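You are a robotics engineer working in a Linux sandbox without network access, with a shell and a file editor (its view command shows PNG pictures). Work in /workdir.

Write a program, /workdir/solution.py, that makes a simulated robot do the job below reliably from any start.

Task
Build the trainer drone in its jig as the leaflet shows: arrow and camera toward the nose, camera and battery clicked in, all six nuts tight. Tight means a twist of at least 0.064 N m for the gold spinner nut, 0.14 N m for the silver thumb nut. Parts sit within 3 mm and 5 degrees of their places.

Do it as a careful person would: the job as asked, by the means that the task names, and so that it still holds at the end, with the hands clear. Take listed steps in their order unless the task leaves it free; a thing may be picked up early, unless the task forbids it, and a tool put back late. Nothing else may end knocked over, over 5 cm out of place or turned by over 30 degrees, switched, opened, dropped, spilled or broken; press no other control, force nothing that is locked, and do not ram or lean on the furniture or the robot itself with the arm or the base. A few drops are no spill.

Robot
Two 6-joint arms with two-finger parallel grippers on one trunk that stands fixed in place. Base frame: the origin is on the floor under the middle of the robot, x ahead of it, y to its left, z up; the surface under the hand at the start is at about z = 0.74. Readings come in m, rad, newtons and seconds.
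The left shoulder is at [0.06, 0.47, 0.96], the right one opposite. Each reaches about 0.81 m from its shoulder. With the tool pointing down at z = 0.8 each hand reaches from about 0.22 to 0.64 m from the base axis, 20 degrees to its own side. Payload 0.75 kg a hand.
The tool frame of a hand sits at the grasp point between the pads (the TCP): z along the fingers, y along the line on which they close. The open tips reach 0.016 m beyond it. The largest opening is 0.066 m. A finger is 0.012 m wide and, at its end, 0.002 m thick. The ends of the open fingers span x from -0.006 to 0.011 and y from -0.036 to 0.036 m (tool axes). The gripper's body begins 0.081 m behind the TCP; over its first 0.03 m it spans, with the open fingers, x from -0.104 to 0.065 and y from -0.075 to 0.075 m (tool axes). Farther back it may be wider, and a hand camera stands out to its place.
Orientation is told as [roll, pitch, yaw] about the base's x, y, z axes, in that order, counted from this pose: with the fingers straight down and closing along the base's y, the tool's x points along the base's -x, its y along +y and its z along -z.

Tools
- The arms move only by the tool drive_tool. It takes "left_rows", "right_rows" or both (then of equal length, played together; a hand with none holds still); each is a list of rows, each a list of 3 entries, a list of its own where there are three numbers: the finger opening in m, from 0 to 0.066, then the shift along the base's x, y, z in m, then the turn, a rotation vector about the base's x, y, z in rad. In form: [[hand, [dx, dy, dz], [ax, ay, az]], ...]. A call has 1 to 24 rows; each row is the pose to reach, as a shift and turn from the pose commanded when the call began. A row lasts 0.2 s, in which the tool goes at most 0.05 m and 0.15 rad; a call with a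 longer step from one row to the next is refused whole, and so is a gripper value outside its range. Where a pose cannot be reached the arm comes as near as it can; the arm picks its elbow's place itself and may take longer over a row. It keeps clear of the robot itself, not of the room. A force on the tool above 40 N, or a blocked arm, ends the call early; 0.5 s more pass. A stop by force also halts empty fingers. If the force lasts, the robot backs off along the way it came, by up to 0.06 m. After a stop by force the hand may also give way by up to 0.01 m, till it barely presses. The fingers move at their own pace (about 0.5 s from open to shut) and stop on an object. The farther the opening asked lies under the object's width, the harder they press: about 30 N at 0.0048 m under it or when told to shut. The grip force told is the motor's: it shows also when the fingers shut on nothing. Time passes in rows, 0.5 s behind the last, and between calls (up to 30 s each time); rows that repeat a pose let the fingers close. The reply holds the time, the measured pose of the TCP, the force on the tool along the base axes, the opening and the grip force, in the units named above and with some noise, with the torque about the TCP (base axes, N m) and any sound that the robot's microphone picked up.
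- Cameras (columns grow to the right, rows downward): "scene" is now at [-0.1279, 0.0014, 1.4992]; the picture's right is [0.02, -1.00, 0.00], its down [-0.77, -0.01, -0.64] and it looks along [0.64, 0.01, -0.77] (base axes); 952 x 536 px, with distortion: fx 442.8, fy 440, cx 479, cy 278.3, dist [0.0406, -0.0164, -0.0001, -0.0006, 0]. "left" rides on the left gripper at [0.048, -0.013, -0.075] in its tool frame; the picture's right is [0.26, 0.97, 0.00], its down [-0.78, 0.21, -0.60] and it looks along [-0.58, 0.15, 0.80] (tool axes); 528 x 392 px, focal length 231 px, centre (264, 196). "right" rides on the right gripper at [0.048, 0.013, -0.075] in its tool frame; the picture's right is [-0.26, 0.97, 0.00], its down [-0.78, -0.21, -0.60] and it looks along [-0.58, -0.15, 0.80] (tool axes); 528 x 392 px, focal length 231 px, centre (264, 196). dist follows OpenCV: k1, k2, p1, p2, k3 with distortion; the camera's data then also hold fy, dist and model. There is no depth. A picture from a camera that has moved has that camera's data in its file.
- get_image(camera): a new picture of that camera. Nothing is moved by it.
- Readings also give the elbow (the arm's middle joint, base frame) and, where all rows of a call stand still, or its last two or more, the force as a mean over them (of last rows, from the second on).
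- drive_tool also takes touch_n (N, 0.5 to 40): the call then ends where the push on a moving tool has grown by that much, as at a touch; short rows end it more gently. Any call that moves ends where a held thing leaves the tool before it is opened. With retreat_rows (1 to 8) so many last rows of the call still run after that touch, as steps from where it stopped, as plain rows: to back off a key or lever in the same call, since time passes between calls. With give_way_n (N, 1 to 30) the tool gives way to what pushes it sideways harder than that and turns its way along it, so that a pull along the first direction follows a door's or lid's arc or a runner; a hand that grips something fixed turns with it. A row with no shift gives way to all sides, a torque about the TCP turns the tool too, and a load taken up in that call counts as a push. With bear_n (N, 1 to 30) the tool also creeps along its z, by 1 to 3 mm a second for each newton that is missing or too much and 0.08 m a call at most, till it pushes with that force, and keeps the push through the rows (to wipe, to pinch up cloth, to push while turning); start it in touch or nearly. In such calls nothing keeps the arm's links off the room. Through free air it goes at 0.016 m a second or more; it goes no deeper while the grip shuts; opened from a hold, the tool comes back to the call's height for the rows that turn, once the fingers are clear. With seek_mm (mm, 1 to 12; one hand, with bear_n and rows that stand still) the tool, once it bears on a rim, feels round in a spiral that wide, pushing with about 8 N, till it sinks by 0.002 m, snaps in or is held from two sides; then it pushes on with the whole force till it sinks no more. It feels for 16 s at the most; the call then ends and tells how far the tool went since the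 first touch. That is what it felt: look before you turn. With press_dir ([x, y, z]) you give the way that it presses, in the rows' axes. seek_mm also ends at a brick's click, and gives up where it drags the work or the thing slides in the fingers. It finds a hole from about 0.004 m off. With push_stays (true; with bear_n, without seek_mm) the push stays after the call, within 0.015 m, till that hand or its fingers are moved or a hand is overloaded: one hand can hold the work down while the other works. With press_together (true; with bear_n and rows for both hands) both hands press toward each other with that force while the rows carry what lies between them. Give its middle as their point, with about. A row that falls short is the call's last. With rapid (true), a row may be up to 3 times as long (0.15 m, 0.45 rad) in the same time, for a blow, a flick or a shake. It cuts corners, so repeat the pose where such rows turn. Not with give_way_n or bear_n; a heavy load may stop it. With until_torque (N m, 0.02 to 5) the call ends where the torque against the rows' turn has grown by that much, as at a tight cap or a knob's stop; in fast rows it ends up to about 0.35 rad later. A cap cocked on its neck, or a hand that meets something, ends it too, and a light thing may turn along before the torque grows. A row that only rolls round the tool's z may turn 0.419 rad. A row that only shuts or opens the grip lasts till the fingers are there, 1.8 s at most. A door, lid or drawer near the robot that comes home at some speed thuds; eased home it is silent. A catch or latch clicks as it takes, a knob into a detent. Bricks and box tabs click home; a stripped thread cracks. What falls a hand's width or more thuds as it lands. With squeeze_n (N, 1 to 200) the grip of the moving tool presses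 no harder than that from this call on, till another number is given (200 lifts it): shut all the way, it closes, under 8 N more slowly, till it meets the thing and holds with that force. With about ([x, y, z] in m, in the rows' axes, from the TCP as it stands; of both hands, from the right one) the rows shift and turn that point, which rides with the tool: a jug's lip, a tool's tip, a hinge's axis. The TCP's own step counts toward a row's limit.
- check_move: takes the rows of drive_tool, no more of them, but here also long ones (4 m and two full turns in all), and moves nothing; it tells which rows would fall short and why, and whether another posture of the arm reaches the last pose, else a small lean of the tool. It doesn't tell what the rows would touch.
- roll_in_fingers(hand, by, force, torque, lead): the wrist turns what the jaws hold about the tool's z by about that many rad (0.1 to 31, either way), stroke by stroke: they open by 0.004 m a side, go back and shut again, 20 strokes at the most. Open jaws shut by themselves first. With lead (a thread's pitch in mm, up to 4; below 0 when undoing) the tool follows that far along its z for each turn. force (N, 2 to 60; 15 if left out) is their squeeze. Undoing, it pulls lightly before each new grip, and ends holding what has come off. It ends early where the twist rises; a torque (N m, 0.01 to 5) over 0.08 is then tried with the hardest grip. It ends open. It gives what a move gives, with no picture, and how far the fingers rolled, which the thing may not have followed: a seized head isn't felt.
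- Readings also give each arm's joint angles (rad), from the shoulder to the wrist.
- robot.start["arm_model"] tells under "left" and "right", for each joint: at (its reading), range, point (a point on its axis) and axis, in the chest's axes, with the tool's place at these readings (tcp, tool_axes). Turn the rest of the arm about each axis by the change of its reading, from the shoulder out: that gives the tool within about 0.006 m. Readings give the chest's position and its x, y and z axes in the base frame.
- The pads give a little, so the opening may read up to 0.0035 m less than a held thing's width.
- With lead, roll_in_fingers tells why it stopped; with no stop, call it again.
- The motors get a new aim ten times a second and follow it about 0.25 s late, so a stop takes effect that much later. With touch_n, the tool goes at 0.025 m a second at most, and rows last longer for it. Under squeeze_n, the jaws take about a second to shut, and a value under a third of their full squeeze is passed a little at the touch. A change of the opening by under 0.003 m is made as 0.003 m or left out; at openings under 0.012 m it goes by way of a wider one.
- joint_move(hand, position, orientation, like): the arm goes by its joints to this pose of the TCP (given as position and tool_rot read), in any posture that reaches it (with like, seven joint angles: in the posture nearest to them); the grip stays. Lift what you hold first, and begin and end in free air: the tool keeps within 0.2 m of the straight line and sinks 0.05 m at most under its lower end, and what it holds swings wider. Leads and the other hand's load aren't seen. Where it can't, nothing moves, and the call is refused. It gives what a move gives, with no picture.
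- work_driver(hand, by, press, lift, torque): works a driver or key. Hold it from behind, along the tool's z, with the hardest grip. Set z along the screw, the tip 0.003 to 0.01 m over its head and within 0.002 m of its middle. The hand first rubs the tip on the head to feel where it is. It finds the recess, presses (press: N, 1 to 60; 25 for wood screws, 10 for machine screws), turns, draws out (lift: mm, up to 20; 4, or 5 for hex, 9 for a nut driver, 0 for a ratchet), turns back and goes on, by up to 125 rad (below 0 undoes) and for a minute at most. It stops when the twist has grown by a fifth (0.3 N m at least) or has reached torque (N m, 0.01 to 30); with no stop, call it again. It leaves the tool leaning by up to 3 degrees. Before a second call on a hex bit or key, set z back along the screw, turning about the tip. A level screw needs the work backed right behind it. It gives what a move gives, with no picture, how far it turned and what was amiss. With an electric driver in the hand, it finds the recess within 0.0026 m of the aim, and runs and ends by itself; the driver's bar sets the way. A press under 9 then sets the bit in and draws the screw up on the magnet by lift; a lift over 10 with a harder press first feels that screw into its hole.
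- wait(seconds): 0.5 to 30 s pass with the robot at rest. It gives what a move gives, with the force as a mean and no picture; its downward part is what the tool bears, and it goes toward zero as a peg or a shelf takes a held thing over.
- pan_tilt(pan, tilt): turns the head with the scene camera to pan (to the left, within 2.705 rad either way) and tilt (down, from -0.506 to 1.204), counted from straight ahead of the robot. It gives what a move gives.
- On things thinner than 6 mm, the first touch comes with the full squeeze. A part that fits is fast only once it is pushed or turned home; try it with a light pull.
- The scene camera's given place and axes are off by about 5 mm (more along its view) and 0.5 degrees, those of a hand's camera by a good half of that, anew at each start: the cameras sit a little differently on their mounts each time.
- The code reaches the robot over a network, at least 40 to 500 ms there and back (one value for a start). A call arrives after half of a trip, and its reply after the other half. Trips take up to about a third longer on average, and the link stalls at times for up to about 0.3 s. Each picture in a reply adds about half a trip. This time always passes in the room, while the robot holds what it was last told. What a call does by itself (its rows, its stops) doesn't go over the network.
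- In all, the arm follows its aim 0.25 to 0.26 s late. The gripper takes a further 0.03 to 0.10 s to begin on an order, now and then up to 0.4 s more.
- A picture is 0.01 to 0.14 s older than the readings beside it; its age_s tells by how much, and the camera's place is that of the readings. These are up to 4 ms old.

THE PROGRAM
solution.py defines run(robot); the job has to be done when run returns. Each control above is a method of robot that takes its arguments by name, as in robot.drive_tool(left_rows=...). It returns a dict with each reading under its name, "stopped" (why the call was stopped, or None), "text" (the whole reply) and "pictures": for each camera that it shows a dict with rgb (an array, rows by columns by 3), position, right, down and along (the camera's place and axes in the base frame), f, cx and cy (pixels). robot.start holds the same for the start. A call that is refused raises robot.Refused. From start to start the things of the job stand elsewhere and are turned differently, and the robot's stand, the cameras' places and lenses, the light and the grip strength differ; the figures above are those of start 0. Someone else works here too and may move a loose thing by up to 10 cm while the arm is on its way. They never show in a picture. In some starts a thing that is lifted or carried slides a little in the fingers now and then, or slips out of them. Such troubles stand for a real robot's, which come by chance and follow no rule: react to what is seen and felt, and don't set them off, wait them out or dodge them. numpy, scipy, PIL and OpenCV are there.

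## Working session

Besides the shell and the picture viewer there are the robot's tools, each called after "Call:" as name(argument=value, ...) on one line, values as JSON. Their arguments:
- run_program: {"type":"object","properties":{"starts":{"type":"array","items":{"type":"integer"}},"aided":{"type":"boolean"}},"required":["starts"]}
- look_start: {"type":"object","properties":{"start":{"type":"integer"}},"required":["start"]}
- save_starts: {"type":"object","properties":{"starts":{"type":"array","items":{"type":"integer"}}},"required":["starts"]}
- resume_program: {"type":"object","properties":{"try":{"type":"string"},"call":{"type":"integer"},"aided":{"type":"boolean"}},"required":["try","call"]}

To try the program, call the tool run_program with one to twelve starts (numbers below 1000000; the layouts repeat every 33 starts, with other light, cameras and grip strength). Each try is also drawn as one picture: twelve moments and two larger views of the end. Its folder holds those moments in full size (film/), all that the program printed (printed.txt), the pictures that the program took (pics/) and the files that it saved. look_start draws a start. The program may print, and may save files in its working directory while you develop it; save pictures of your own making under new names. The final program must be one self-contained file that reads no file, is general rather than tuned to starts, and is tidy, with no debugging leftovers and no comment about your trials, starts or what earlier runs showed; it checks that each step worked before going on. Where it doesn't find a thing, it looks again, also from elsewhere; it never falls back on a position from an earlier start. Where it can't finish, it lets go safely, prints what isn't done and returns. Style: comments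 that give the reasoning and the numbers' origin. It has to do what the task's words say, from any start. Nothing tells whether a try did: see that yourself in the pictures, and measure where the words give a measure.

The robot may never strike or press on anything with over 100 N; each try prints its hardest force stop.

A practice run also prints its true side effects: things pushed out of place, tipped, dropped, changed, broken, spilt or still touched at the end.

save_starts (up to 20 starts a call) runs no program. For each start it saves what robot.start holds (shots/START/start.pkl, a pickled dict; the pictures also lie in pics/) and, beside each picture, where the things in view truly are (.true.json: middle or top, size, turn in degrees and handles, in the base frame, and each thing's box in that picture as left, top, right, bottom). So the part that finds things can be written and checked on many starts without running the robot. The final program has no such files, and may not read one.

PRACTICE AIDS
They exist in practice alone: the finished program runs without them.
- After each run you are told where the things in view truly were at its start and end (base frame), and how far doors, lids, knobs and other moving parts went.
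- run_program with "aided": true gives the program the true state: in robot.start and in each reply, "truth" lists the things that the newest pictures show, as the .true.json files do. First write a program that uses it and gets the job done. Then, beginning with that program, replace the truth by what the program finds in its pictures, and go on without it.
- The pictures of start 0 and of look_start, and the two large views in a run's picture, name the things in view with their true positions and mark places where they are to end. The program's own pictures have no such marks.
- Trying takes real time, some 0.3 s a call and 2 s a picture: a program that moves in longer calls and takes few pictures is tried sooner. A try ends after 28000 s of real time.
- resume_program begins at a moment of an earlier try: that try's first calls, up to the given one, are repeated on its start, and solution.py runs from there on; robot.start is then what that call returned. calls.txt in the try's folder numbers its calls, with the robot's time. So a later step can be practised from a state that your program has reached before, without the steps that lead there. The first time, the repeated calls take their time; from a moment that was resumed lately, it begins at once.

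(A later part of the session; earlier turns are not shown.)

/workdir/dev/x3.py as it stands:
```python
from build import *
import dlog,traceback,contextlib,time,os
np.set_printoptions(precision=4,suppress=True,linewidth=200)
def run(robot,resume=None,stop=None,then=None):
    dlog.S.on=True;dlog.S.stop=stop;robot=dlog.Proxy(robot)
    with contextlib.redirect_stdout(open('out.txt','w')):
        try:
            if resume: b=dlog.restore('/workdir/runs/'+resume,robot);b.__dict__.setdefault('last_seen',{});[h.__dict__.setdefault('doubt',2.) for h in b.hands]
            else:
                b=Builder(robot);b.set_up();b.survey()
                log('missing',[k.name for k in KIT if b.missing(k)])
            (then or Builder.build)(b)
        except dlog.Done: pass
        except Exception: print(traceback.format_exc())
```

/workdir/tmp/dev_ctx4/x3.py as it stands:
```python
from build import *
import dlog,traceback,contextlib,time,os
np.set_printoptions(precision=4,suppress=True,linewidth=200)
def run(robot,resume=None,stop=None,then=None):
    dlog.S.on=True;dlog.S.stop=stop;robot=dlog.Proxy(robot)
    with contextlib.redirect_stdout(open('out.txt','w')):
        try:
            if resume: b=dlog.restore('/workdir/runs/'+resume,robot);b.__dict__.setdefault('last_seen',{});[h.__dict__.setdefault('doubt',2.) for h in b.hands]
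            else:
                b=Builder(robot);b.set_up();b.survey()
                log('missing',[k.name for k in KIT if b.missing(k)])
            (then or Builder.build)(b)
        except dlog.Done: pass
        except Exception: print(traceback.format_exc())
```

```bash
cd /workdir; ls; ls dev; wc -l dev/*.py; cat solution.py
```

```text
dev
pics
runs
shots
solution.py
start0
tmp
__pycache__
arm.py
bench.py
build.py
calib.py
dbg.py
dlog.py
ex.py
find.py
fitter.py
geo.py
hand.py
kin.py
paints.py
parts.py
plan.py
pm.py
screw.py
shape.py
view.py
work.py
x1.py
x2.py
x3.py
x4.py
x5.py
x6.py
x7.py
    54 dev/arm.py
   203 dev/bench.py
   126 dev/build.py
   122 dev/calib.py
    62 dev/dbg.py
    51 dev/dlog.py
    45 dev/ex.py
   113 dev/find.py
   141 dev/fitter.py
    78 dev/geo.py
   240 dev/hand.py
    28 dev/kin.py
    62 dev/paints.py
   231 dev/parts.py
   306 dev/plan.py
    79 dev/pm.py
   133 dev/screw.py
    94 dev/shape.py
   190 dev/view.py
   252 dev/work.py
    60 dev/x1.py
    26 dev/x2.py
    14 dev/x3.py
    48 dev/x4.py
   100 dev/x5.py
    41 dev/x6.py
    81 dev/x7.py
  2980 total
import sys;sys.path.insert(0,'/workdir/dev')
import x3,x7
def run(robot): x3.run(robot,'024_start0/marks/639.pkl',then=x7.props)
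```

```bash
cd /workdir/dev; cat geo.py parts.py arm.py hand.py
```

```text
import copy
import math

import cv2
import numpy as np
from scipy.spatial.transform import Rotation

from dlog import log, note, mark, show, truth  #D
MM = 0.001
UP = np.array([0.0, 0.0, 1.0])


def rot_x(a):
    c, s = math.cos(a), math.sin(a)
    return np.array([[1.0, 0, 0], [0, c, -s], [0, s, c]])


def rot_y(a):
    c, s = math.cos(a), math.sin(a)
    return np.array([[c, 0, s], [0, 1.0, 0], [-s, 0, c]])


def rot_z(a):
    c, s = math.cos(a), math.sin(a)
    return np.array([[c, -s, 0], [s, c, 0], [0, 0, 1.0]])


def rot(vector):
    return cv2.Rodrigues(np.array(vector, float))[0]


def turn_of(R):
    return Rotation.from_matrix(R[:3, :3]).as_rotvec()


def pose(R=None, p=(0, 0, 0)):
    T = np.eye(4)
    if R is not None:
        T[:3, :3] = R
    T[:3, 3] = p
    return T


def inv(T):
    return pose(T[:3, :3].T, -T[:3, :3].T @ T[:3, 3])


def apply(T, points):
    return np.asarray(points) @ T[:3, :3].T + T[:3, 3]


def shifted(T, d):
    return pose(T[:3, :3], T[:3, 3] + d)


def turned(T, R, centre):
    """T turned by R about a point, both given in T's parent frame."""
    return pose(R @ T[:3, :3], R @ (T[:3, 3] - centre) + centre)


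def yaw_of(T):
    return math.atan2(T[1, 0] - T[0, 1], T[0, 0] + T[1, 1])


def tilt_of(T):
    return math.acos(min(1.0, max(-1.0, T[2, 2])))


def wrap(a, period=2 * math.pi):
    return (a + period / 2) % period - period / 2


def norm(v):
    return np.linalg.norm(v, axis=-1)


def unit(v):
    return v / np.maximum(norm(v), 1e-12)[..., None]
from view import *
#--
# The kit as measured in the cameras' pictures, in mm. Each part's z runs up from its underside as it sits in the
# drone, and x runs to the tail (for a motor arm: out to the motor).
TABLE = 0.74
STUD_X, MOTOR_X, SOCKET_X = 52.0, 123.5, -74.5
DECK, PLATE, BAR, TUBE, MOTOR, HUB = 24.0, 2.5, 5.0, 31.0, 25.0, 7.0
STUD_TOP, SHAFT_TOP = 54.0, 41.0


def hole(x, y, z0, z1, r, paint=BLACK):
    """A bore, drawn as a plug that just shows at both ends."""
    return rod(x, y, z0 - 0.02, z1 + 0.02, r, paint, sides=12)


def fence(x, y, long_x, long_y, thick, z0, z1, bevel, paint):
    """Four walls round a pocket of half sizes x and y."""
    half = [wall(x, x + thick, long_x, z0, z1, bevel, paint)] + spun([wall(y, y + thick, long_y, z0, z1, bevel, paint)], 90)
    return half + spun(half, 180)


def jig_solids():
    def tab(inner, half, mid, degrees):
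        return spun([wall(inner, inner + 3.8, half, DECK, DECK + 6, 2, ORANGE, mid)], degrees)

    solids = [box(-112, 112, -112, 112, 0, 8, BEIGE), box(-92.4, 68.3, -32.4, 32.4, 8, DECK, GREY)]
    solids += tab(64.6, 14, 0, 0) + tab(88.2, 14, 0, 180)
    for s in (-1, 1):
        solids += [rod(-83.1, s * 83.1, 8, DECK + PLATE, 12.5, RED), rod(83.1, s * 83.1, 8, DECK + PLATE, 12.5, SLATE)]
        solids += tab(28.45, 7.8, s * 67.7, s * 90) + tab(28.45, 7.8, -s * 52.9, s * 90)
    return solids


def bottom_solids():
    solids = [box(-88, 64, -28, 28, 0, PLATE, CARBON)]
    solids += [rod(x, 0, PLATE, STUD_TOP, 2.4, STEEL, sides=12) for x in (-STUD_X, STUD_X)]
    for degrees in (45, 135, 225, 315):
        solids += spun([rod(r, 0, PLATE, 7.0, 2.0, STEEL, sides=8) for r in (17.1, 31.1)], degrees)
    return solids + moved(fence(9.4, 11.5, 8.9, 8.4, 2.8, PLATE, 8.0, 1.0, YELLOW), pose(None, (SOCKET_X * MM, 0, 0)))


def arm_solids(sleeve, ring):
    motor = [rod(0, 0, 0, BAR, 15.1, CARBON), rod(0, 0, BAR, 6.5, 15.2, ring), rod(0, 0, 6.5, 22, 13.45, BLACK),
             rod(0, 0, 22, 24.3, 13.25, ring), rod(0, 0, 24.3, 24.32, 11.2, COPPER), rod(0, 0, 24.3, MOTOR, 5.5, SILVER, sides=12),
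             rod(0, 0, MOTOR, 39.5, 2.4, STEEL, sides=12), rod(0, 0, 39.5, SHAFT_TOP, 2.4, STEEL, 1.2, 12)]
    motor += [spoke for degrees in (0, 60, 120) for spoke in spun([box(-11, 11, -1.27, 1.27, 24.3, 24.35, SILVER)], degrees)]
    return ([box(10.5, MOTOR_X - 8, -6.9, 6.9, 0, BAR, CARBON), box(52.8, 97.2, -6.4, 6.4, BAR, 11.4, sleeve)]
            + [hole(x, 0, 0, BAR, 2.3, UNKNOWN) for x in (17.1, 31.1)]
            + [box(x - 1.4, x + 1.4, -7.1, 7.1, 0, 11.7, SLATE) for x in (60, 89.9)] + moved(motor, pose(None, (MOTOR_X * MM, 0, 0))))


def clamp_solids():
    solids = [box(-61, 61, -24, 24, 0, 2, CLAMP)]
    for s in (-1, 1):
        solids += [rod(s * STUD_X, 0, 2, TUBE, 5.7, RED), hole(s * STUD_X, 0, 0, TUBE, 2.8)]
        solids += [rod(s * 15.25, y, 2, 11.5, 1.2, STEEL, sides=6) for y in (-15.25, 15.25)]
    return solids


def camera_solids():
    lens = moved([rod(0, 0, 8.7, 17.8, 6.7, BLACK)], pose(rot_y(-math.pi / 2), (0, 0, 16.4 * MM)))
    screws = moved([hole(0, 0, -10.6, 10.6, 1.7, UNKNOWN)], pose(rot_x(math.pi / 2), (0, 0, 16.4 * MM)))
    return [box(-8.7, 8.7, -10.6, 10.6, 0, 26.7, YELLOW)] + lens + screws


def board_solids():
    solids = [box(-18.55, 18.55, -18.55, 18.55, 2.9, 14.4, GREEN), box(-8.4, 8.4, -8.4, 8.4, 14.4, 15.7, BLACK),
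              box(12.3, 18.6, -4, 4, 14.4, 16.2, WHITE), box(0.4, 7.6, -2.35, 2.35, 15.7, 15.75, WHITE),
              prism([(-8.6, 0), (0.4, -6.3), (0.4, 6.3)], 15.7, 15.75, WHITE)]
    for s in (-1, 1):
        solids.append(box(-6, 6, s * 12, s * 18, 14.4, 16.4, CREAM))
        for y in (-15.25, 15.25):
            solids += [rod(s * 15.25, y, 0, 16.3, 3.7, BLUE, sides=12), hole(s * 15.25, y, 0, 16.3, 1.5)]
    return solids


def tray_solids():
    return ([box(-63, 63, -22, 22, 0, PLATE, CARBON), box(-4.2, 4.2, -6.1, 6.1, PLATE, PLATE + 0.3, YELLOW)]
            + [hole(x, 0, 0, PLATE, 3.0, UNKNOWN) for x in (-STUD_X, STUD_X)]
            + fence(36.5, 18, 14.4, 20, 3.1, PLATE, 10, 1.1, TEAL))


def battery_solids():
    return [box(-35.3, 35.3, -17, 17, 0, 31.3, GREY), box(-27.8, 27.8, -12.7, 12.7, 31, 32, ORANGE),
            box(-30, 30, -17.5, 17.5, 9.6, 24.7, ORANGE)]


def thumb_solids():
    return [rod(0, 0, 0, 3, 6, SILVER), rod(0, 0, 3, 13, 9.6, SILVER), hole(0, 0, 0, 13, 2.5)]


def spinner_solids():
    profile = [(0, 6.9), (10, 6.9), (13.4, 5.9), (18.4, 3.0), (19.8, 0.8)]
    return ([rod(0, 0, z0, z1, r0, GOLD, r1, 16) for (z0, r0), (z1, r1) in zip(profile, profile[1:])]
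            + [hole(0, 0, 0, 1, 2.5)])


def propeller_solids(paint, hand):
    # Sections of a blade: its radius, then y and z of the low edge and of the high edge.
    sections = [(6, -4.2, 1.9, 4.5, 6.1), (14, -5.9, 1.3, 7.9, 6.6), (24, -8.1, 1.4, 11.3, 6.7),
                (34, -8.0, 2.1, 11.4, 6.7), (46, -7.1, 3.1, 8.8, 6.0), (56, -5.8, 4.0, 4.9, 5.6), (63.5, -2.0, 4.8, -1.3, 4.8)]
    blade = []
    for (x0, a0, za0, b0, zb0), (x1, a1, za1, b1, zb1) in zip(sections, sections[1:]):
        ring = np.array([(x0, a0, za0), (x1, a1, za1), (x1, b1, zb1), (x0, b0, zb0)])[::hand] * (1, hand, 1)
        blade.append(loft(ring - (0, 0, 0.3), ring + (0, 0, 0.3), paint))
    return [rod(0, 0, 0, HUB, 6.3, paint), hole(0, 0, 0, HUB, 2.55, UNKNOWN)] + blade + spun(blade, 120) + spun(blade, 240)


def rack_solids():
    half = [box(28, 40, -121, 121, 0, 10, WOOD), box(-28, 28, 112, 121, 0, 6, WOOD)]
    return half + spun(half, 180)


def peg_board_solids():
    return [box(-84, 84, -84, 84, 0, 6, WOOD)] + [peg for x in (-67, 67) for y in (-67, 67) for peg in (
        rod(x, y, 6, 20, 4.5, WOOD, sides=12), rod(x, y, 20, 25, 2, STEEL, sides=6))]


def leaflet_solids():
    """An A3 sheet on a board that leans back."""
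    low, high = ([(x, -210, z), (x + 3, -210, z), (x + 3, 210, z), (x, 210, z)] for x, z in ((0, 0), (142, 265)))
    return [loft(low, high, PAPER)]


UPRIGHT = [np.eye(3)]
ON_SIDE = [rot_x(math.pi / 2), rot_x(-math.pi / 2)]
ON_END = [rot_y(math.pi / 2), rot_y(-math.pi / 2)]
UPTURNED = [rot_x(math.pi)]


def across(axis, x, y, z, width, cost=0.0):
    """A place to grip: the fingers close on a point along an axis of the part (0, 1, 2)."""
    return [(np.array([x, y, z]) * MM, np.eye(3)[axis] * s, width * MM, cost) for s in (-1, 1)]


def round_about(x, z, width, cost=0.0, ways=24):
    """Places to grip an upright cylinder, from all sides."""
    return [(np.array([x, 0, z]) * MM, rot_z(2 * math.pi * k / ways)[0], width * MM, cost) for k in range(ways)]


# A hold that costs this much or more is too uncertain for fitting a part, but will do to bring it nearer.
ROUGH = 2.0


def askew(holds, degrees, width):
    """The same holds with the fingers turned about the part's z, where the reach allows no square grip."""
    return [(centre, rot_z(math.radians(degrees) * s) @ axis, width * MM, ROUGH + degrees / 45)
            for centre, axis, _, _ in holds for s in (-1, 1)]


BOARD_HOLDS = across(1, 0, 0, 8.5, 37.1) + across(0, 0, 0, 8.5, 37.1, 0.1)
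BOARD_HOLDS += askew(BOARD_HOLDS, 15, 43) + askew(BOARD_HOLDS, 30, 50) + askew(BOARD_HOLDS[:2], 45, 50.5)
TRAY_HOLDS = [hold for x in (-13, 0, 13) for z in (4.0, 6.5) for hold in across(1, x, 0, z, 44, abs(x) / 100 + z / 40)]
TRAY_HOLDS += askew(across(1, -6, 0, 6.5, 44) + across(1, 6, 0, 6.5, 44), 25, 56)
ARM_HOLDS = (across(1, 62, 0, 6.5, 13.9) + across(1, 84, 0, 6.5, 13.9, 0.1) + round_about(MOTOR_X, 15, 27, 1.4))


class Kind:
    """A sort of part.

    key: the paint by which it is spotted. fold: how often it repeats round its z (0: it is round).
    rests: how it usually lies; falls: how else it may lie after a fall. slants: it may lie on other things.
    sure: the share of its outline that a true sighting shows at the least. holds: where it can be gripped.
    """

    def __init__(self, name, solids, key, fold=1, rests=UPRIGHT, falls=(), slants=False, sure=0.54, holds=()):
        self.name, self.shape, self.key, self.fold, self.slants = name, Shape(solids), key, fold, slants
        self.rests, self.falls, self.sure, self.holds = list(rests), list(falls), sure, holds
        if fold != 1:
            self.shape.middle[:2] = 0
            self.shape.radius = norm(np.vstack([self.shape.a, self.shape.b]) - self.shape.middle).max()

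    def resting(self, R, xy=(0, 0)):
        """Its pose when it lies on the table, turned by R, with its middle over xy."""
        corners = np.vstack([self.shape.a, self.shape.b]) @ R.T
        return pose(R, (*(xy - (R @ self.shape.middle)[:2]), TABLE - corners[:, 2].min()))

    def levelled(self, T):
        """The nearest pose to T in which it lies flat in one of its ways, and by how much T is tilted from that."""
        ups = [T[:3, :3] @ R[2] for R in self.rests + self.falls]
        if not self.fold:
            ups = [T[:3, 2], unit(UP - T[2, 2] * T[:3, 2])]
        up = max(ups, key=lambda up: up[2])
        tilt = math.acos(min(1.0, up[2]))
        return turned(T, rot(unit(np.cross(up, UP)) * tilt), apply(T, self.shape.middle)), tilt


JIG = Kind('jig', jig_solids(), RED)
RACK = Kind('rack', rack_solids(), WOOD, 2, sure=0.44)
PEG_BOARD = Kind('peg board', peg_board_solids(), WOOD, 4, sure=0.48)
LEAFLET = Kind('leaflet', leaflet_solids(), PAPER)
BOTTOM = Kind('bottom plate', bottom_solids(), YELLOW, falls=ON_SIDE, slants=True, sure=0.5,
              holds=round_about(-STUD_X, 36, 4.8) + round_about(STUD_X, 36, 4.8, 0.2))
RED_ARM = Kind('red motor arm', arm_solids(RED, CRIMSON), RED, falls=ON_SIDE, sure=0.45, holds=ARM_HOLDS)
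GREY_ARM = Kind('grey motor arm', arm_solids(SLATE, SILVER), SLATE, falls=ON_SIDE, holds=ARM_HOLDS)
CLAMP_PLATE = Kind('clamp plate', clamp_solids(), RED, 2, falls=ON_SIDE, slants=True,
                   holds=round_about(-STUD_X, 18, 11.4) + round_about(STUD_X, 18, 11.4))
CAMERA = Kind('camera', camera_solids(), YELLOW, rests=ON_SIDE + UPRIGHT, falls=ON_END + UPTURNED,
              holds=across(1, 0, 0, 17, 21.2) + across(0, -4.55, 0, 16.4, 26.5, 0.3) + across(2, 0, 0, 13.35, 26.7))
BOARD = Kind('autopilot board', board_solids(), BLUE, falls=ON_SIDE + ON_END + UPTURNED, holds=BOARD_HOLDS)
TRAY = Kind('battery plate', tray_solids(), TEAL, 2, falls=UPTURNED, slants=True, holds=TRAY_HOLDS)
THUMB_NUT = Kind('thumb nut', thumb_solids(), SILVER, 0, falls=ON_SIDE[:1], sure=0.62,
                 holds=round_about(0, 8, 19.6) + round_about(0, 11, 19.6, 0.6))
BATTERY = Kind('battery', battery_solids(), ORANGE, 2, falls=ON_SIDE[:1] + UPTURNED,
               holds=[hold for x in (-15, 0, 15) for hold in across(1, x, 0, 19, 34.5, abs(x) / 40)] + across(2, 0, 0, 16, 32))
BLUE_PROP = Kind('blue propeller', propeller_solids(BLUE, 1), BLUE, 3, slants=True, sure=0.65)
WHITE_PROP = Kind('white propeller', propeller_solids(WHITE, -1), WHITE, 3, slants=True, sure=0.68)
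SPINNER = Kind('spinner nut', spinner_solids(), GOLD, 0, rests=ON_SIDE[:1] + UPRIGHT, sure=0.55,
               holds=round_about(0, 6.5, 13.8))
# In the order in which they are looked for: a large or vivid part explains away what might pass for a plainer one.
KIT = {BOTTOM: 1, CLAMP_PLATE: 1, TRAY: 1, BLUE_PROP: 2, WHITE_PROP: 2, BATTERY: 1, RED_ARM: 2, GREY_ARM: 2,
       BOARD: 1, CAMERA: 1, SPINNER: 4, THUMB_NUT: 2}
PROPS, ARMS = (BLUE_PROP, WHITE_PROP), (RED_ARM, GREY_ARM)
# A propeller spins freely on its shaft, so a hand has to keep off all of its disc.
DISC = Shape([rod(0, 0, 0, 6.7, 64, UNKNOWN)])
# How far above its seat a nut stands when it is slid on and its thread is about to take.
THREAD = {THUMB_NUT: 5.5 * MM, SPINNER: 4.5 * MM}
# How each kind goes in: the part that locates it (None: the nearest motor), how far above its seat (a nut: above its
# thread) it first meets pins or walls, under what height it is surely past their ends, the points on it that meet
# them, and the height at which those show (mm).
STUDS = [(-STUD_X, 0), (STUD_X, 0)]
for kinds, host, entry, inside, mates, top in (
        ([BOTTOM], JIG, 6, 3, [(-88, 0), (64, 0)], PLATE), (ARMS, BOTTOM, 4.5, 2.3, [(17.1, 0), (31.1, 0)], BAR),
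        ([CLAMP_PLATE], BOTTOM, 46, 42, STUDS, TUBE), ([CAMERA], BOTTOM, 5.5, 3.5, [(0, 0)], 26.7),
        ([BOARD], CLAMP_PLATE, 9.5, 5.5, [(15.25, 15.25), (-15.25, -15.25)], 16.3), ([TRAY], BOTTOM, 15, 11, STUDS, PLATE),
        ([THUMB_NUT], BOTTOM, 6.5, 2.8, [(0, 0)], 13), ([BATTERY], TRAY, 7.5, 5, [(0, 0)], 32),
        (PROPS, None, 16, 11.5, [(0, 0)], HUB), ([SPINNER], None, 4.5, 1.8, [(0, 0)], 19.8)):
    for kind in kinds:
        kind.host, kind.entry, kind.inside = host, entry * MM, inside * MM
        kind.mates = np.array([(x, y, 0) for x, y in mates]) * MM
        kind.marks = kind.mates + top * MM * UP
from parts import *
#--
# Both arms, from robot.start["arm_model"]: waist, shoulder, elbow, forearm roll, wrist pitch, wrist roll.
SHOULDER = {'left': np.array([0.0598, 0.47, 0.96]), 'right': np.array([0.0598, -0.47, 0.96])}
MIRROR = {'left': -1, 'right': 1}
UPPER_ARM, CRANK, FOREARM, WRIST = math.hypot(0.3, 0.06), math.atan2(0.06, 0.3), 0.3, 0.2
# The joints' ranges, less a margin for their offsets and slack. The elbow and the wrist also keep a bend, as
# near a straight joint a small step of the tool is a large one for the arm.
LOWEST = np.array([-1.2, -0.9, 0.58, -2.0, 0.25, -2.95])
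HIGHEST = np.array([1.9, 1.19, 2.6, 2.0, 2.1, 2.95])
DOWN = np.diag([-1.0, 1.0, -1.0])
WIDEST = 0.066


def forward(side, q):
    s = MIRROR[side]
    upper = rot_z(s * q[0]) @ rot_y(q[1])
    fore = upper @ rot_y(q[2])
    R = fore @ rot_z(s * q[3]) @ rot_y(q[4]) @ rot_z(s * q[5])
    return pose(R, SHOULDER[side] + upper @ (0.06, 0, 0.3) + fore[:, 2] * FOREARM + R[:, 2] * WRIST)


def inverse(side, T):
    """The joint angles for one tool pose or a stack of them. Out of reach, the elbow comes out straight."""
    s, R = MIRROR[side], T[..., :3, :3]
    w = T[..., :3, 3] - R[..., 2] * WRIST - SHOULDER[side]
    d = np.clip(norm(w), 0.05, UPPER_ARM + FOREARM - 1e-9)
    waist = np.arctan2(w[..., 1], w[..., 0])
    shoulder = (np.arctan2(norm(w[..., :2]), w[..., 2]) - CRANK
                - np.arccos((UPPER_ARM ** 2 + d ** 2 - FOREARM ** 2) / (2 * UPPER_ARM * d)))
    elbow = CRANK + np.arccos((d ** 2 - UPPER_ARM ** 2 - FOREARM ** 2) / (2 * UPPER_ARM * FOREARM))
    ca, sa, cb, sb = (f(a)[..., None] for a in (waist, shoulder + elbow) for f in (np.cos, np.sin))
    out, y = ca * R[..., 0, :] + sa * R[..., 1, :], ca * R[..., 1, :] - sa * R[..., 0, :]
    x, z = cb * out - sb * R[..., 2, :], sb * out + cb * R[..., 2, :]
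    return np.stack([s * waist, shoulder, elbow, s * np.arctan2(y[..., 2], x[..., 2]),
                     np.arccos(np.clip(z[..., 2], -1, 1)), s * np.arctan2(z[..., 1], -z[..., 0])], -1)


def tool_turn(heading, lean):
    """The tool leaning from straight down toward a heading, with its camera on the low side."""
    return rot_z(heading) @ rot_y(-lean) @ DOWN


# A finger in sections along the tool's z: z, then its x and its y (from the inner face of the tip), in mm.
FINGER_SECTIONS = np.array([(16, -1.75, 8.19, 0, 1.17), (-28, -18.1, 16.8, 4.53, 20.6), (-42, -23.3, 19.8, 6.0, 25.5),
                            (-62, -31, 22, 8.0, 27.5), (-82, -22, 21, 9.0, 28)])


def finger_solids(width):
    rings = [[(x0, y0, z), (x1, y0, z), (x1, y1, z), (x0, y1, z)] for z, x0, x1, y0, y1 in FINGER_SECTIONS]
    one = [loft(low, high, FINGER) for high, low in zip(rings, rings[1:])]
    one += moved([rod(0, 0, 7, 26, 9.5, FINGER, sides=12)], pose(rot_x(-math.pi / 2), (17.5 * MM, 0, -52 * MM)))
    one = moved(one, pose(None, (0, width / 2, 0)))
    return one + [(low[::-1] * (1, -1, 1), high[::-1] * (1, -1, 1), paint, smooth) for low, high, paint, smooth in one]
from find import *
#--
# The point of the pads that is set on a hold: 3 mm up from the fingertips, in the middle of their width.
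PAD = np.array([3.0, 0, 13.0]) * MM
# The torque of each joint for each radian by which it is held off its aim (N m), from the readings under load.
STIFFNESS = np.array([43, 265, 227, 78, 37, 10])


class Trouble(Exception):
    """Something did not go as it should; the step is to be looked at afresh."""


class Stopped(Trouble):
    """The robot ended a move early: by force, by torque, or because the load left the fingers."""


def reachable(q):
    return np.all((q > LOWEST) & (q < HIGHEST), -1)


def between(A, B, share):
    return pose(rot(share * turn_of(B[:3, :3] @ A[:3, :3].T)) @ A[:3, :3], A[:3, 3] + share * (B[:3, 3] - A[:3, 3]))


def gap(A, B):
    """How far apart two poses are: in m, and in rad."""
    return norm(A[:3, 3] - B[:3, 3]), norm(turn_of(A[:3, :3] @ B[:3, :3].T))


class Hand:
    """One arm, steered by where its tool truly is: the joints' readings plus their calibrated offsets."""

    def __init__(self, robot, side):
        self.robot, self.side = robot, side
        self.calibrate(np.zeros(15))
        self.take(robot.start)
        self.opening = WIDEST
        self.lose_aim()
        self.told_mount = self.mount = inv(self.reading) @ camera_pose(robot.start['pictures'][side])
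        self.white = self.load = self.expected = self.held_width = None

    def calibrate(self, errors):
        """errors: the joints' offsets, a shift of the shoulder, and a shift and a turn of the tool on its wrist."""
        self.errors, self.offsets = errors, errors[:6]
        self.base, self.tip = pose(None, errors[6:9]), pose(rot(errors[12:]), errors[9:12])

    def tool_at(self, q):
        return self.base @ forward(self.side, q) @ self.tip

    def joints_for(self, T):
        return inverse(self.side, inv(self.base) @ T @ inv(self.tip))

    def take(self, reply):
        side = self.side
        turn = Rotation.from_euler('xyz', reply[side + '_tool_rot']).as_matrix()
        self.reading = pose(turn @ DOWN, reply[side + '_position'])
        self.width, self.reply = reply[side + '_width'], reply

    @property
    def q(self):
        return inverse(self.side, self.reading) + self.offsets

    @property
    def T(self):
        return self.tool_at(self.q)

    def lag(self, q, way):
        """How far each joint comes to rest from its aim, after moving up (way 1), down (-1) or not at all (0).

        Sag and friction were measured in free air; the shoulder's both grow with the reach.
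        """
        reach = norm(forward(self.side, q)[:2, 3] - SHOULDER[self.side][:2])
        sag = np.array([0, 7 + 40 * reach, 5, -1, 0.5, 0]) / 1000
        friction = np.array([2.5, 11 + 18 * reach, 5, 2, 4.5, 2.2]) / 1000
        return sag - way * friction

    def send(self, steps, **options):
        """Plays a list of steps, each an aim for the joints or an opening."""
        todo, last = [], self.aim
        for step in steps:
            T = last
            if np.isscalar(step):
                self.opening = float(np.clip(step, 0, WIDEST))
            else:
                T = forward(self.side, step - self.offsets)
            shift, turn = gap(T, last)
            # A row may take 0.05 m and 0.15 rad.
            count = int(max(shift / 0.049, turn / 0.148)) + 1
            todo += [(self.opening, between(last, T, (k + 1) / count)) for k in range(count)]
            last = T
        for first in range(0, len(todo), 24):
            chunk = todo[first:first + 24]
            rows = [[opening, (T[:3, 3] - self.aim[:3, 3]).tolist(), turn_of(T[:3, :3] @ self.aim[:3, :3].T).tolist()]
                    for opening, T in chunk]
            self.take(self.robot.drive_tool(**{self.side + '_rows': rows}, **options))
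            self.opening, self.aim = chunk[-1]
            if self.reply['stopped']:
                self.lose_aim()
                raise Stopped(f'the {self.side} hand was stopped: {self.reply["stopped"]}')

    def lose_aim(self):
        """At the start and after a stop, the pose last commanded is known only to lie within the joints' slack."""
        self.aim, self.doubt = forward(self.side, self.idle(self.q) - self.offsets), 20.0

    def learn_aim(self, q):
        """Corrects the belief in the commanded pose by where a free move to q has ended.

        doubt is the belief's variance in units of a move's own scatter, which is about 1 mm.
        """
        meant = forward(self.side, q - self.offsets)
        self.doubt = max(self.doubt + 0.05, gap(meant, self.reading)[0] / (2 * MM) - 1.5)
        gain = self.doubt / (self.doubt + 1)
        near = between(meant, self.reading, gain)
        self.aim = pose(near[:3, :3] @ meant[:3, :3].T @ self.aim[:3, :3], self.aim[:3, 3] + near[:3, 3] - meant[:3, 3])
        self.doubt *= 1 - gain

    def jump(self, q):
        """A joint move, which works from any posture and sets the commanded pose outright."""
        aim = self.idle(q) - self.offsets
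        T = forward(self.side, aim)
        self.take(self.robot.joint_move(hand=self.side, position=T[:3, 3].tolist(), like=np.insert(aim, 2, 0).tolist(),
                                        orientation=Rotation.from_matrix(T[:3, :3] @ DOWN).as_euler('xyz').tolist()))
        self.aim, self.doubt = T, 2.0

    def leads(self, path):
        """Aims that take the joints along a path, each leading by the joint's lag. The first takes up the slack."""
        moves, way, aims = np.ptp(path, axis=0) > 0.0008, np.zeros(6), []
        for q, step in zip(path, np.gradient(path, axis=0)):
            way = np.where(moves & (abs(step) > 1e-5), np.sign(step), way)
            aims.append(q - self.lag(q, way if aims else 0.8 * way))
        return aims

    def idle(self, q):
        """The aim that leaves the joints at q in the middle of their slack."""
        return q - self.lag(q, np.zeros(6))

    def follow(self, path, free=True):
        """Takes the joints along a path and waits two rows for them to arrive. free: it is to end touching nothing."""
        aims = self.leads(np.vstack([self.q, path]))
        self.send([*aims, aims[-1], aims[-1]])
        if free:
            self.learn_aim(path[-1])

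    def line(self, goal, speed=0.1, start=None):
        """Joint angles along the straight way to a pose, row by row, slowing toward the end."""
        start = self.T if start is None else start
        shift, turn = gap(goal, start)
        rows = int(1.5 * max(shift, 0.2 * turn) / (0.2 * speed)) + 1
        shares = np.sin(np.arange(1, rows + 1) / rows * math.pi / 2)
        return self.joints_for(np.array([between(start, goal, s) for s in shares]))

    def go(self, goal, speed=0.1, free=True):
        self.follow(self.line(goal, speed), free)

    def swing(self, q, start=None):
        """Joint angles along the way to q that turns all joints evenly."""
        start = self.q if start is None else start
        rows = int(np.max(abs(q - start) / (0.06, 0.06, 0.09, 0.12, 0.12, 0.125))) + 2
        return start + (q - start) * (np.arange(1, rows + 1) / rows)[:, None]

    def settle(self, goal):
        """Nudges the pads, twice at the most, to within a millimetre of a goal. Returns how far off they still are."""
        for _ in range(2):
            miss = apply(self.T, PAD) - apply(goal, PAD)
            log('  settle', miss * 1e3)  #D
            if max(norm(miss[:2]), abs(miss[2])) < MM:
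                break
            self.go(goal, 0.03)
        return norm(apply(self.T, PAD) - apply(goal, PAD))

    def push(self, force, point):
        """The change of the joints' aims that makes a point of the tool push on what it touches with a force."""
        q = self.q
        levers = np.array([apply(self.tool_at(q + 1e-4 * step), point) - apply(self.tool_at(q), point) for step in np.eye(6)]) / 1e-4
        return levers @ force / STIFFNESS

    def press(self, newtons, point=PAD):
        """Presses straight down for a second and eases off again. Returns whether something clicked."""
        q, lead = self.q, self.push(-newtons * UP, point)
        rest, start = self.idle(q), q - self.lag(q, np.clip(lead / 0.01, -1, 1))
        try:
            self.send([start + share * lead for share in (0.2, 0.4, 0.6, 0.8, 1, 1, 1, 1, 1)])
        except Stopped:
            if self.heard('snap', 'click'):
                return True
            raise
        log('press', newtons, show(inv(self.tool_at(q)) @ self.T), (self.q - q) * 1e3, lead * 1e3, np.array(self.reply[self.side + '_wrist_force']))  #D
        clicked = self.heard('snap', 'click')
        self.send([start + share * lead for share in (0.7, 0.4, 0.1)] + [rest] * 2)
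        return clicked

    def heard(self, *sounds):
        return any(sound in line for line in self.reply['text'].splitlines() if line.startswith('heard') for sound in sounds)

    def grips(self, width):
        """Whether the shut fingers have a thing of about that width between them. The pads give by up to 3.5 mm."""
        return min(width - 3.7 * MM, 0.7 * width) < self.width < width + 6 * MM

    def look(self):
        return Shot(self, self.robot.get_image(camera=self.side)['pictures'][self.side])

    def viewpoint(self, target, distance, R, uv=(264, 80)):
        """The tool's pose, turned by R, from which its camera shows a point at a pixel and a distance."""
        ray = unit(np.array([(uv[0] - 264) / 231, (uv[1] - 196) / 231, 1]))
        return pose(R, target - R @ apply(self.mount, ray * distance))


def table_colour(view):
    """The bare table fills most of the bench in any picture; the brighter half of it is out of the shadows."""
    grid = np.stack([*np.meshgrid(np.arange(0.28, 0.72, 0.01), np.arange(-0.5, 0.5, 0.01)), np.full((100, 44), TABLE)], -1)
    uv = view.pixels(grid)
    colours = view.colours(uv)[view.shows(uv)]
    light = colours.mean(1)
    return np.median(colours[light >= np.median(light)], 0) if len(light) > 100 else None


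class Shot(View):
    """A hand camera's picture, with the fingers in it marked as covered."""

    def __init__(self, hand, picture):
        super().__init__(picture, 1.0)
        self.hand, self.width = hand, hand.width
        self.joints = inverse(hand.side, self.T @ inv(hand.told_mount))
        self.fingers = Shape(finger_solids(hand.width))
        self.place()
        self.table = table_colour(self)
        if hand.white is not None:
            self.white = hand.white

    def place(self):
        """Works out the camera's pose by the hand's present calibration."""
        self.tool = self.hand.tool_at(self.joints + self.hand.offsets)
        self.T = self.tool @ self.hand.mount
        self.covered = cv2.dilate(self.mask([(self.fingers, self.tool)]), np.ones((5, 5), np.uint8))

    def bare(self, T=None):
        """The same picture with nothing marked as covered, for things that lie in front of the fingers."""
        view = copy.copy(self)
        view.covered, view.T = np.zeros_like(self.covered), self.T if T is None else T
        return view
```

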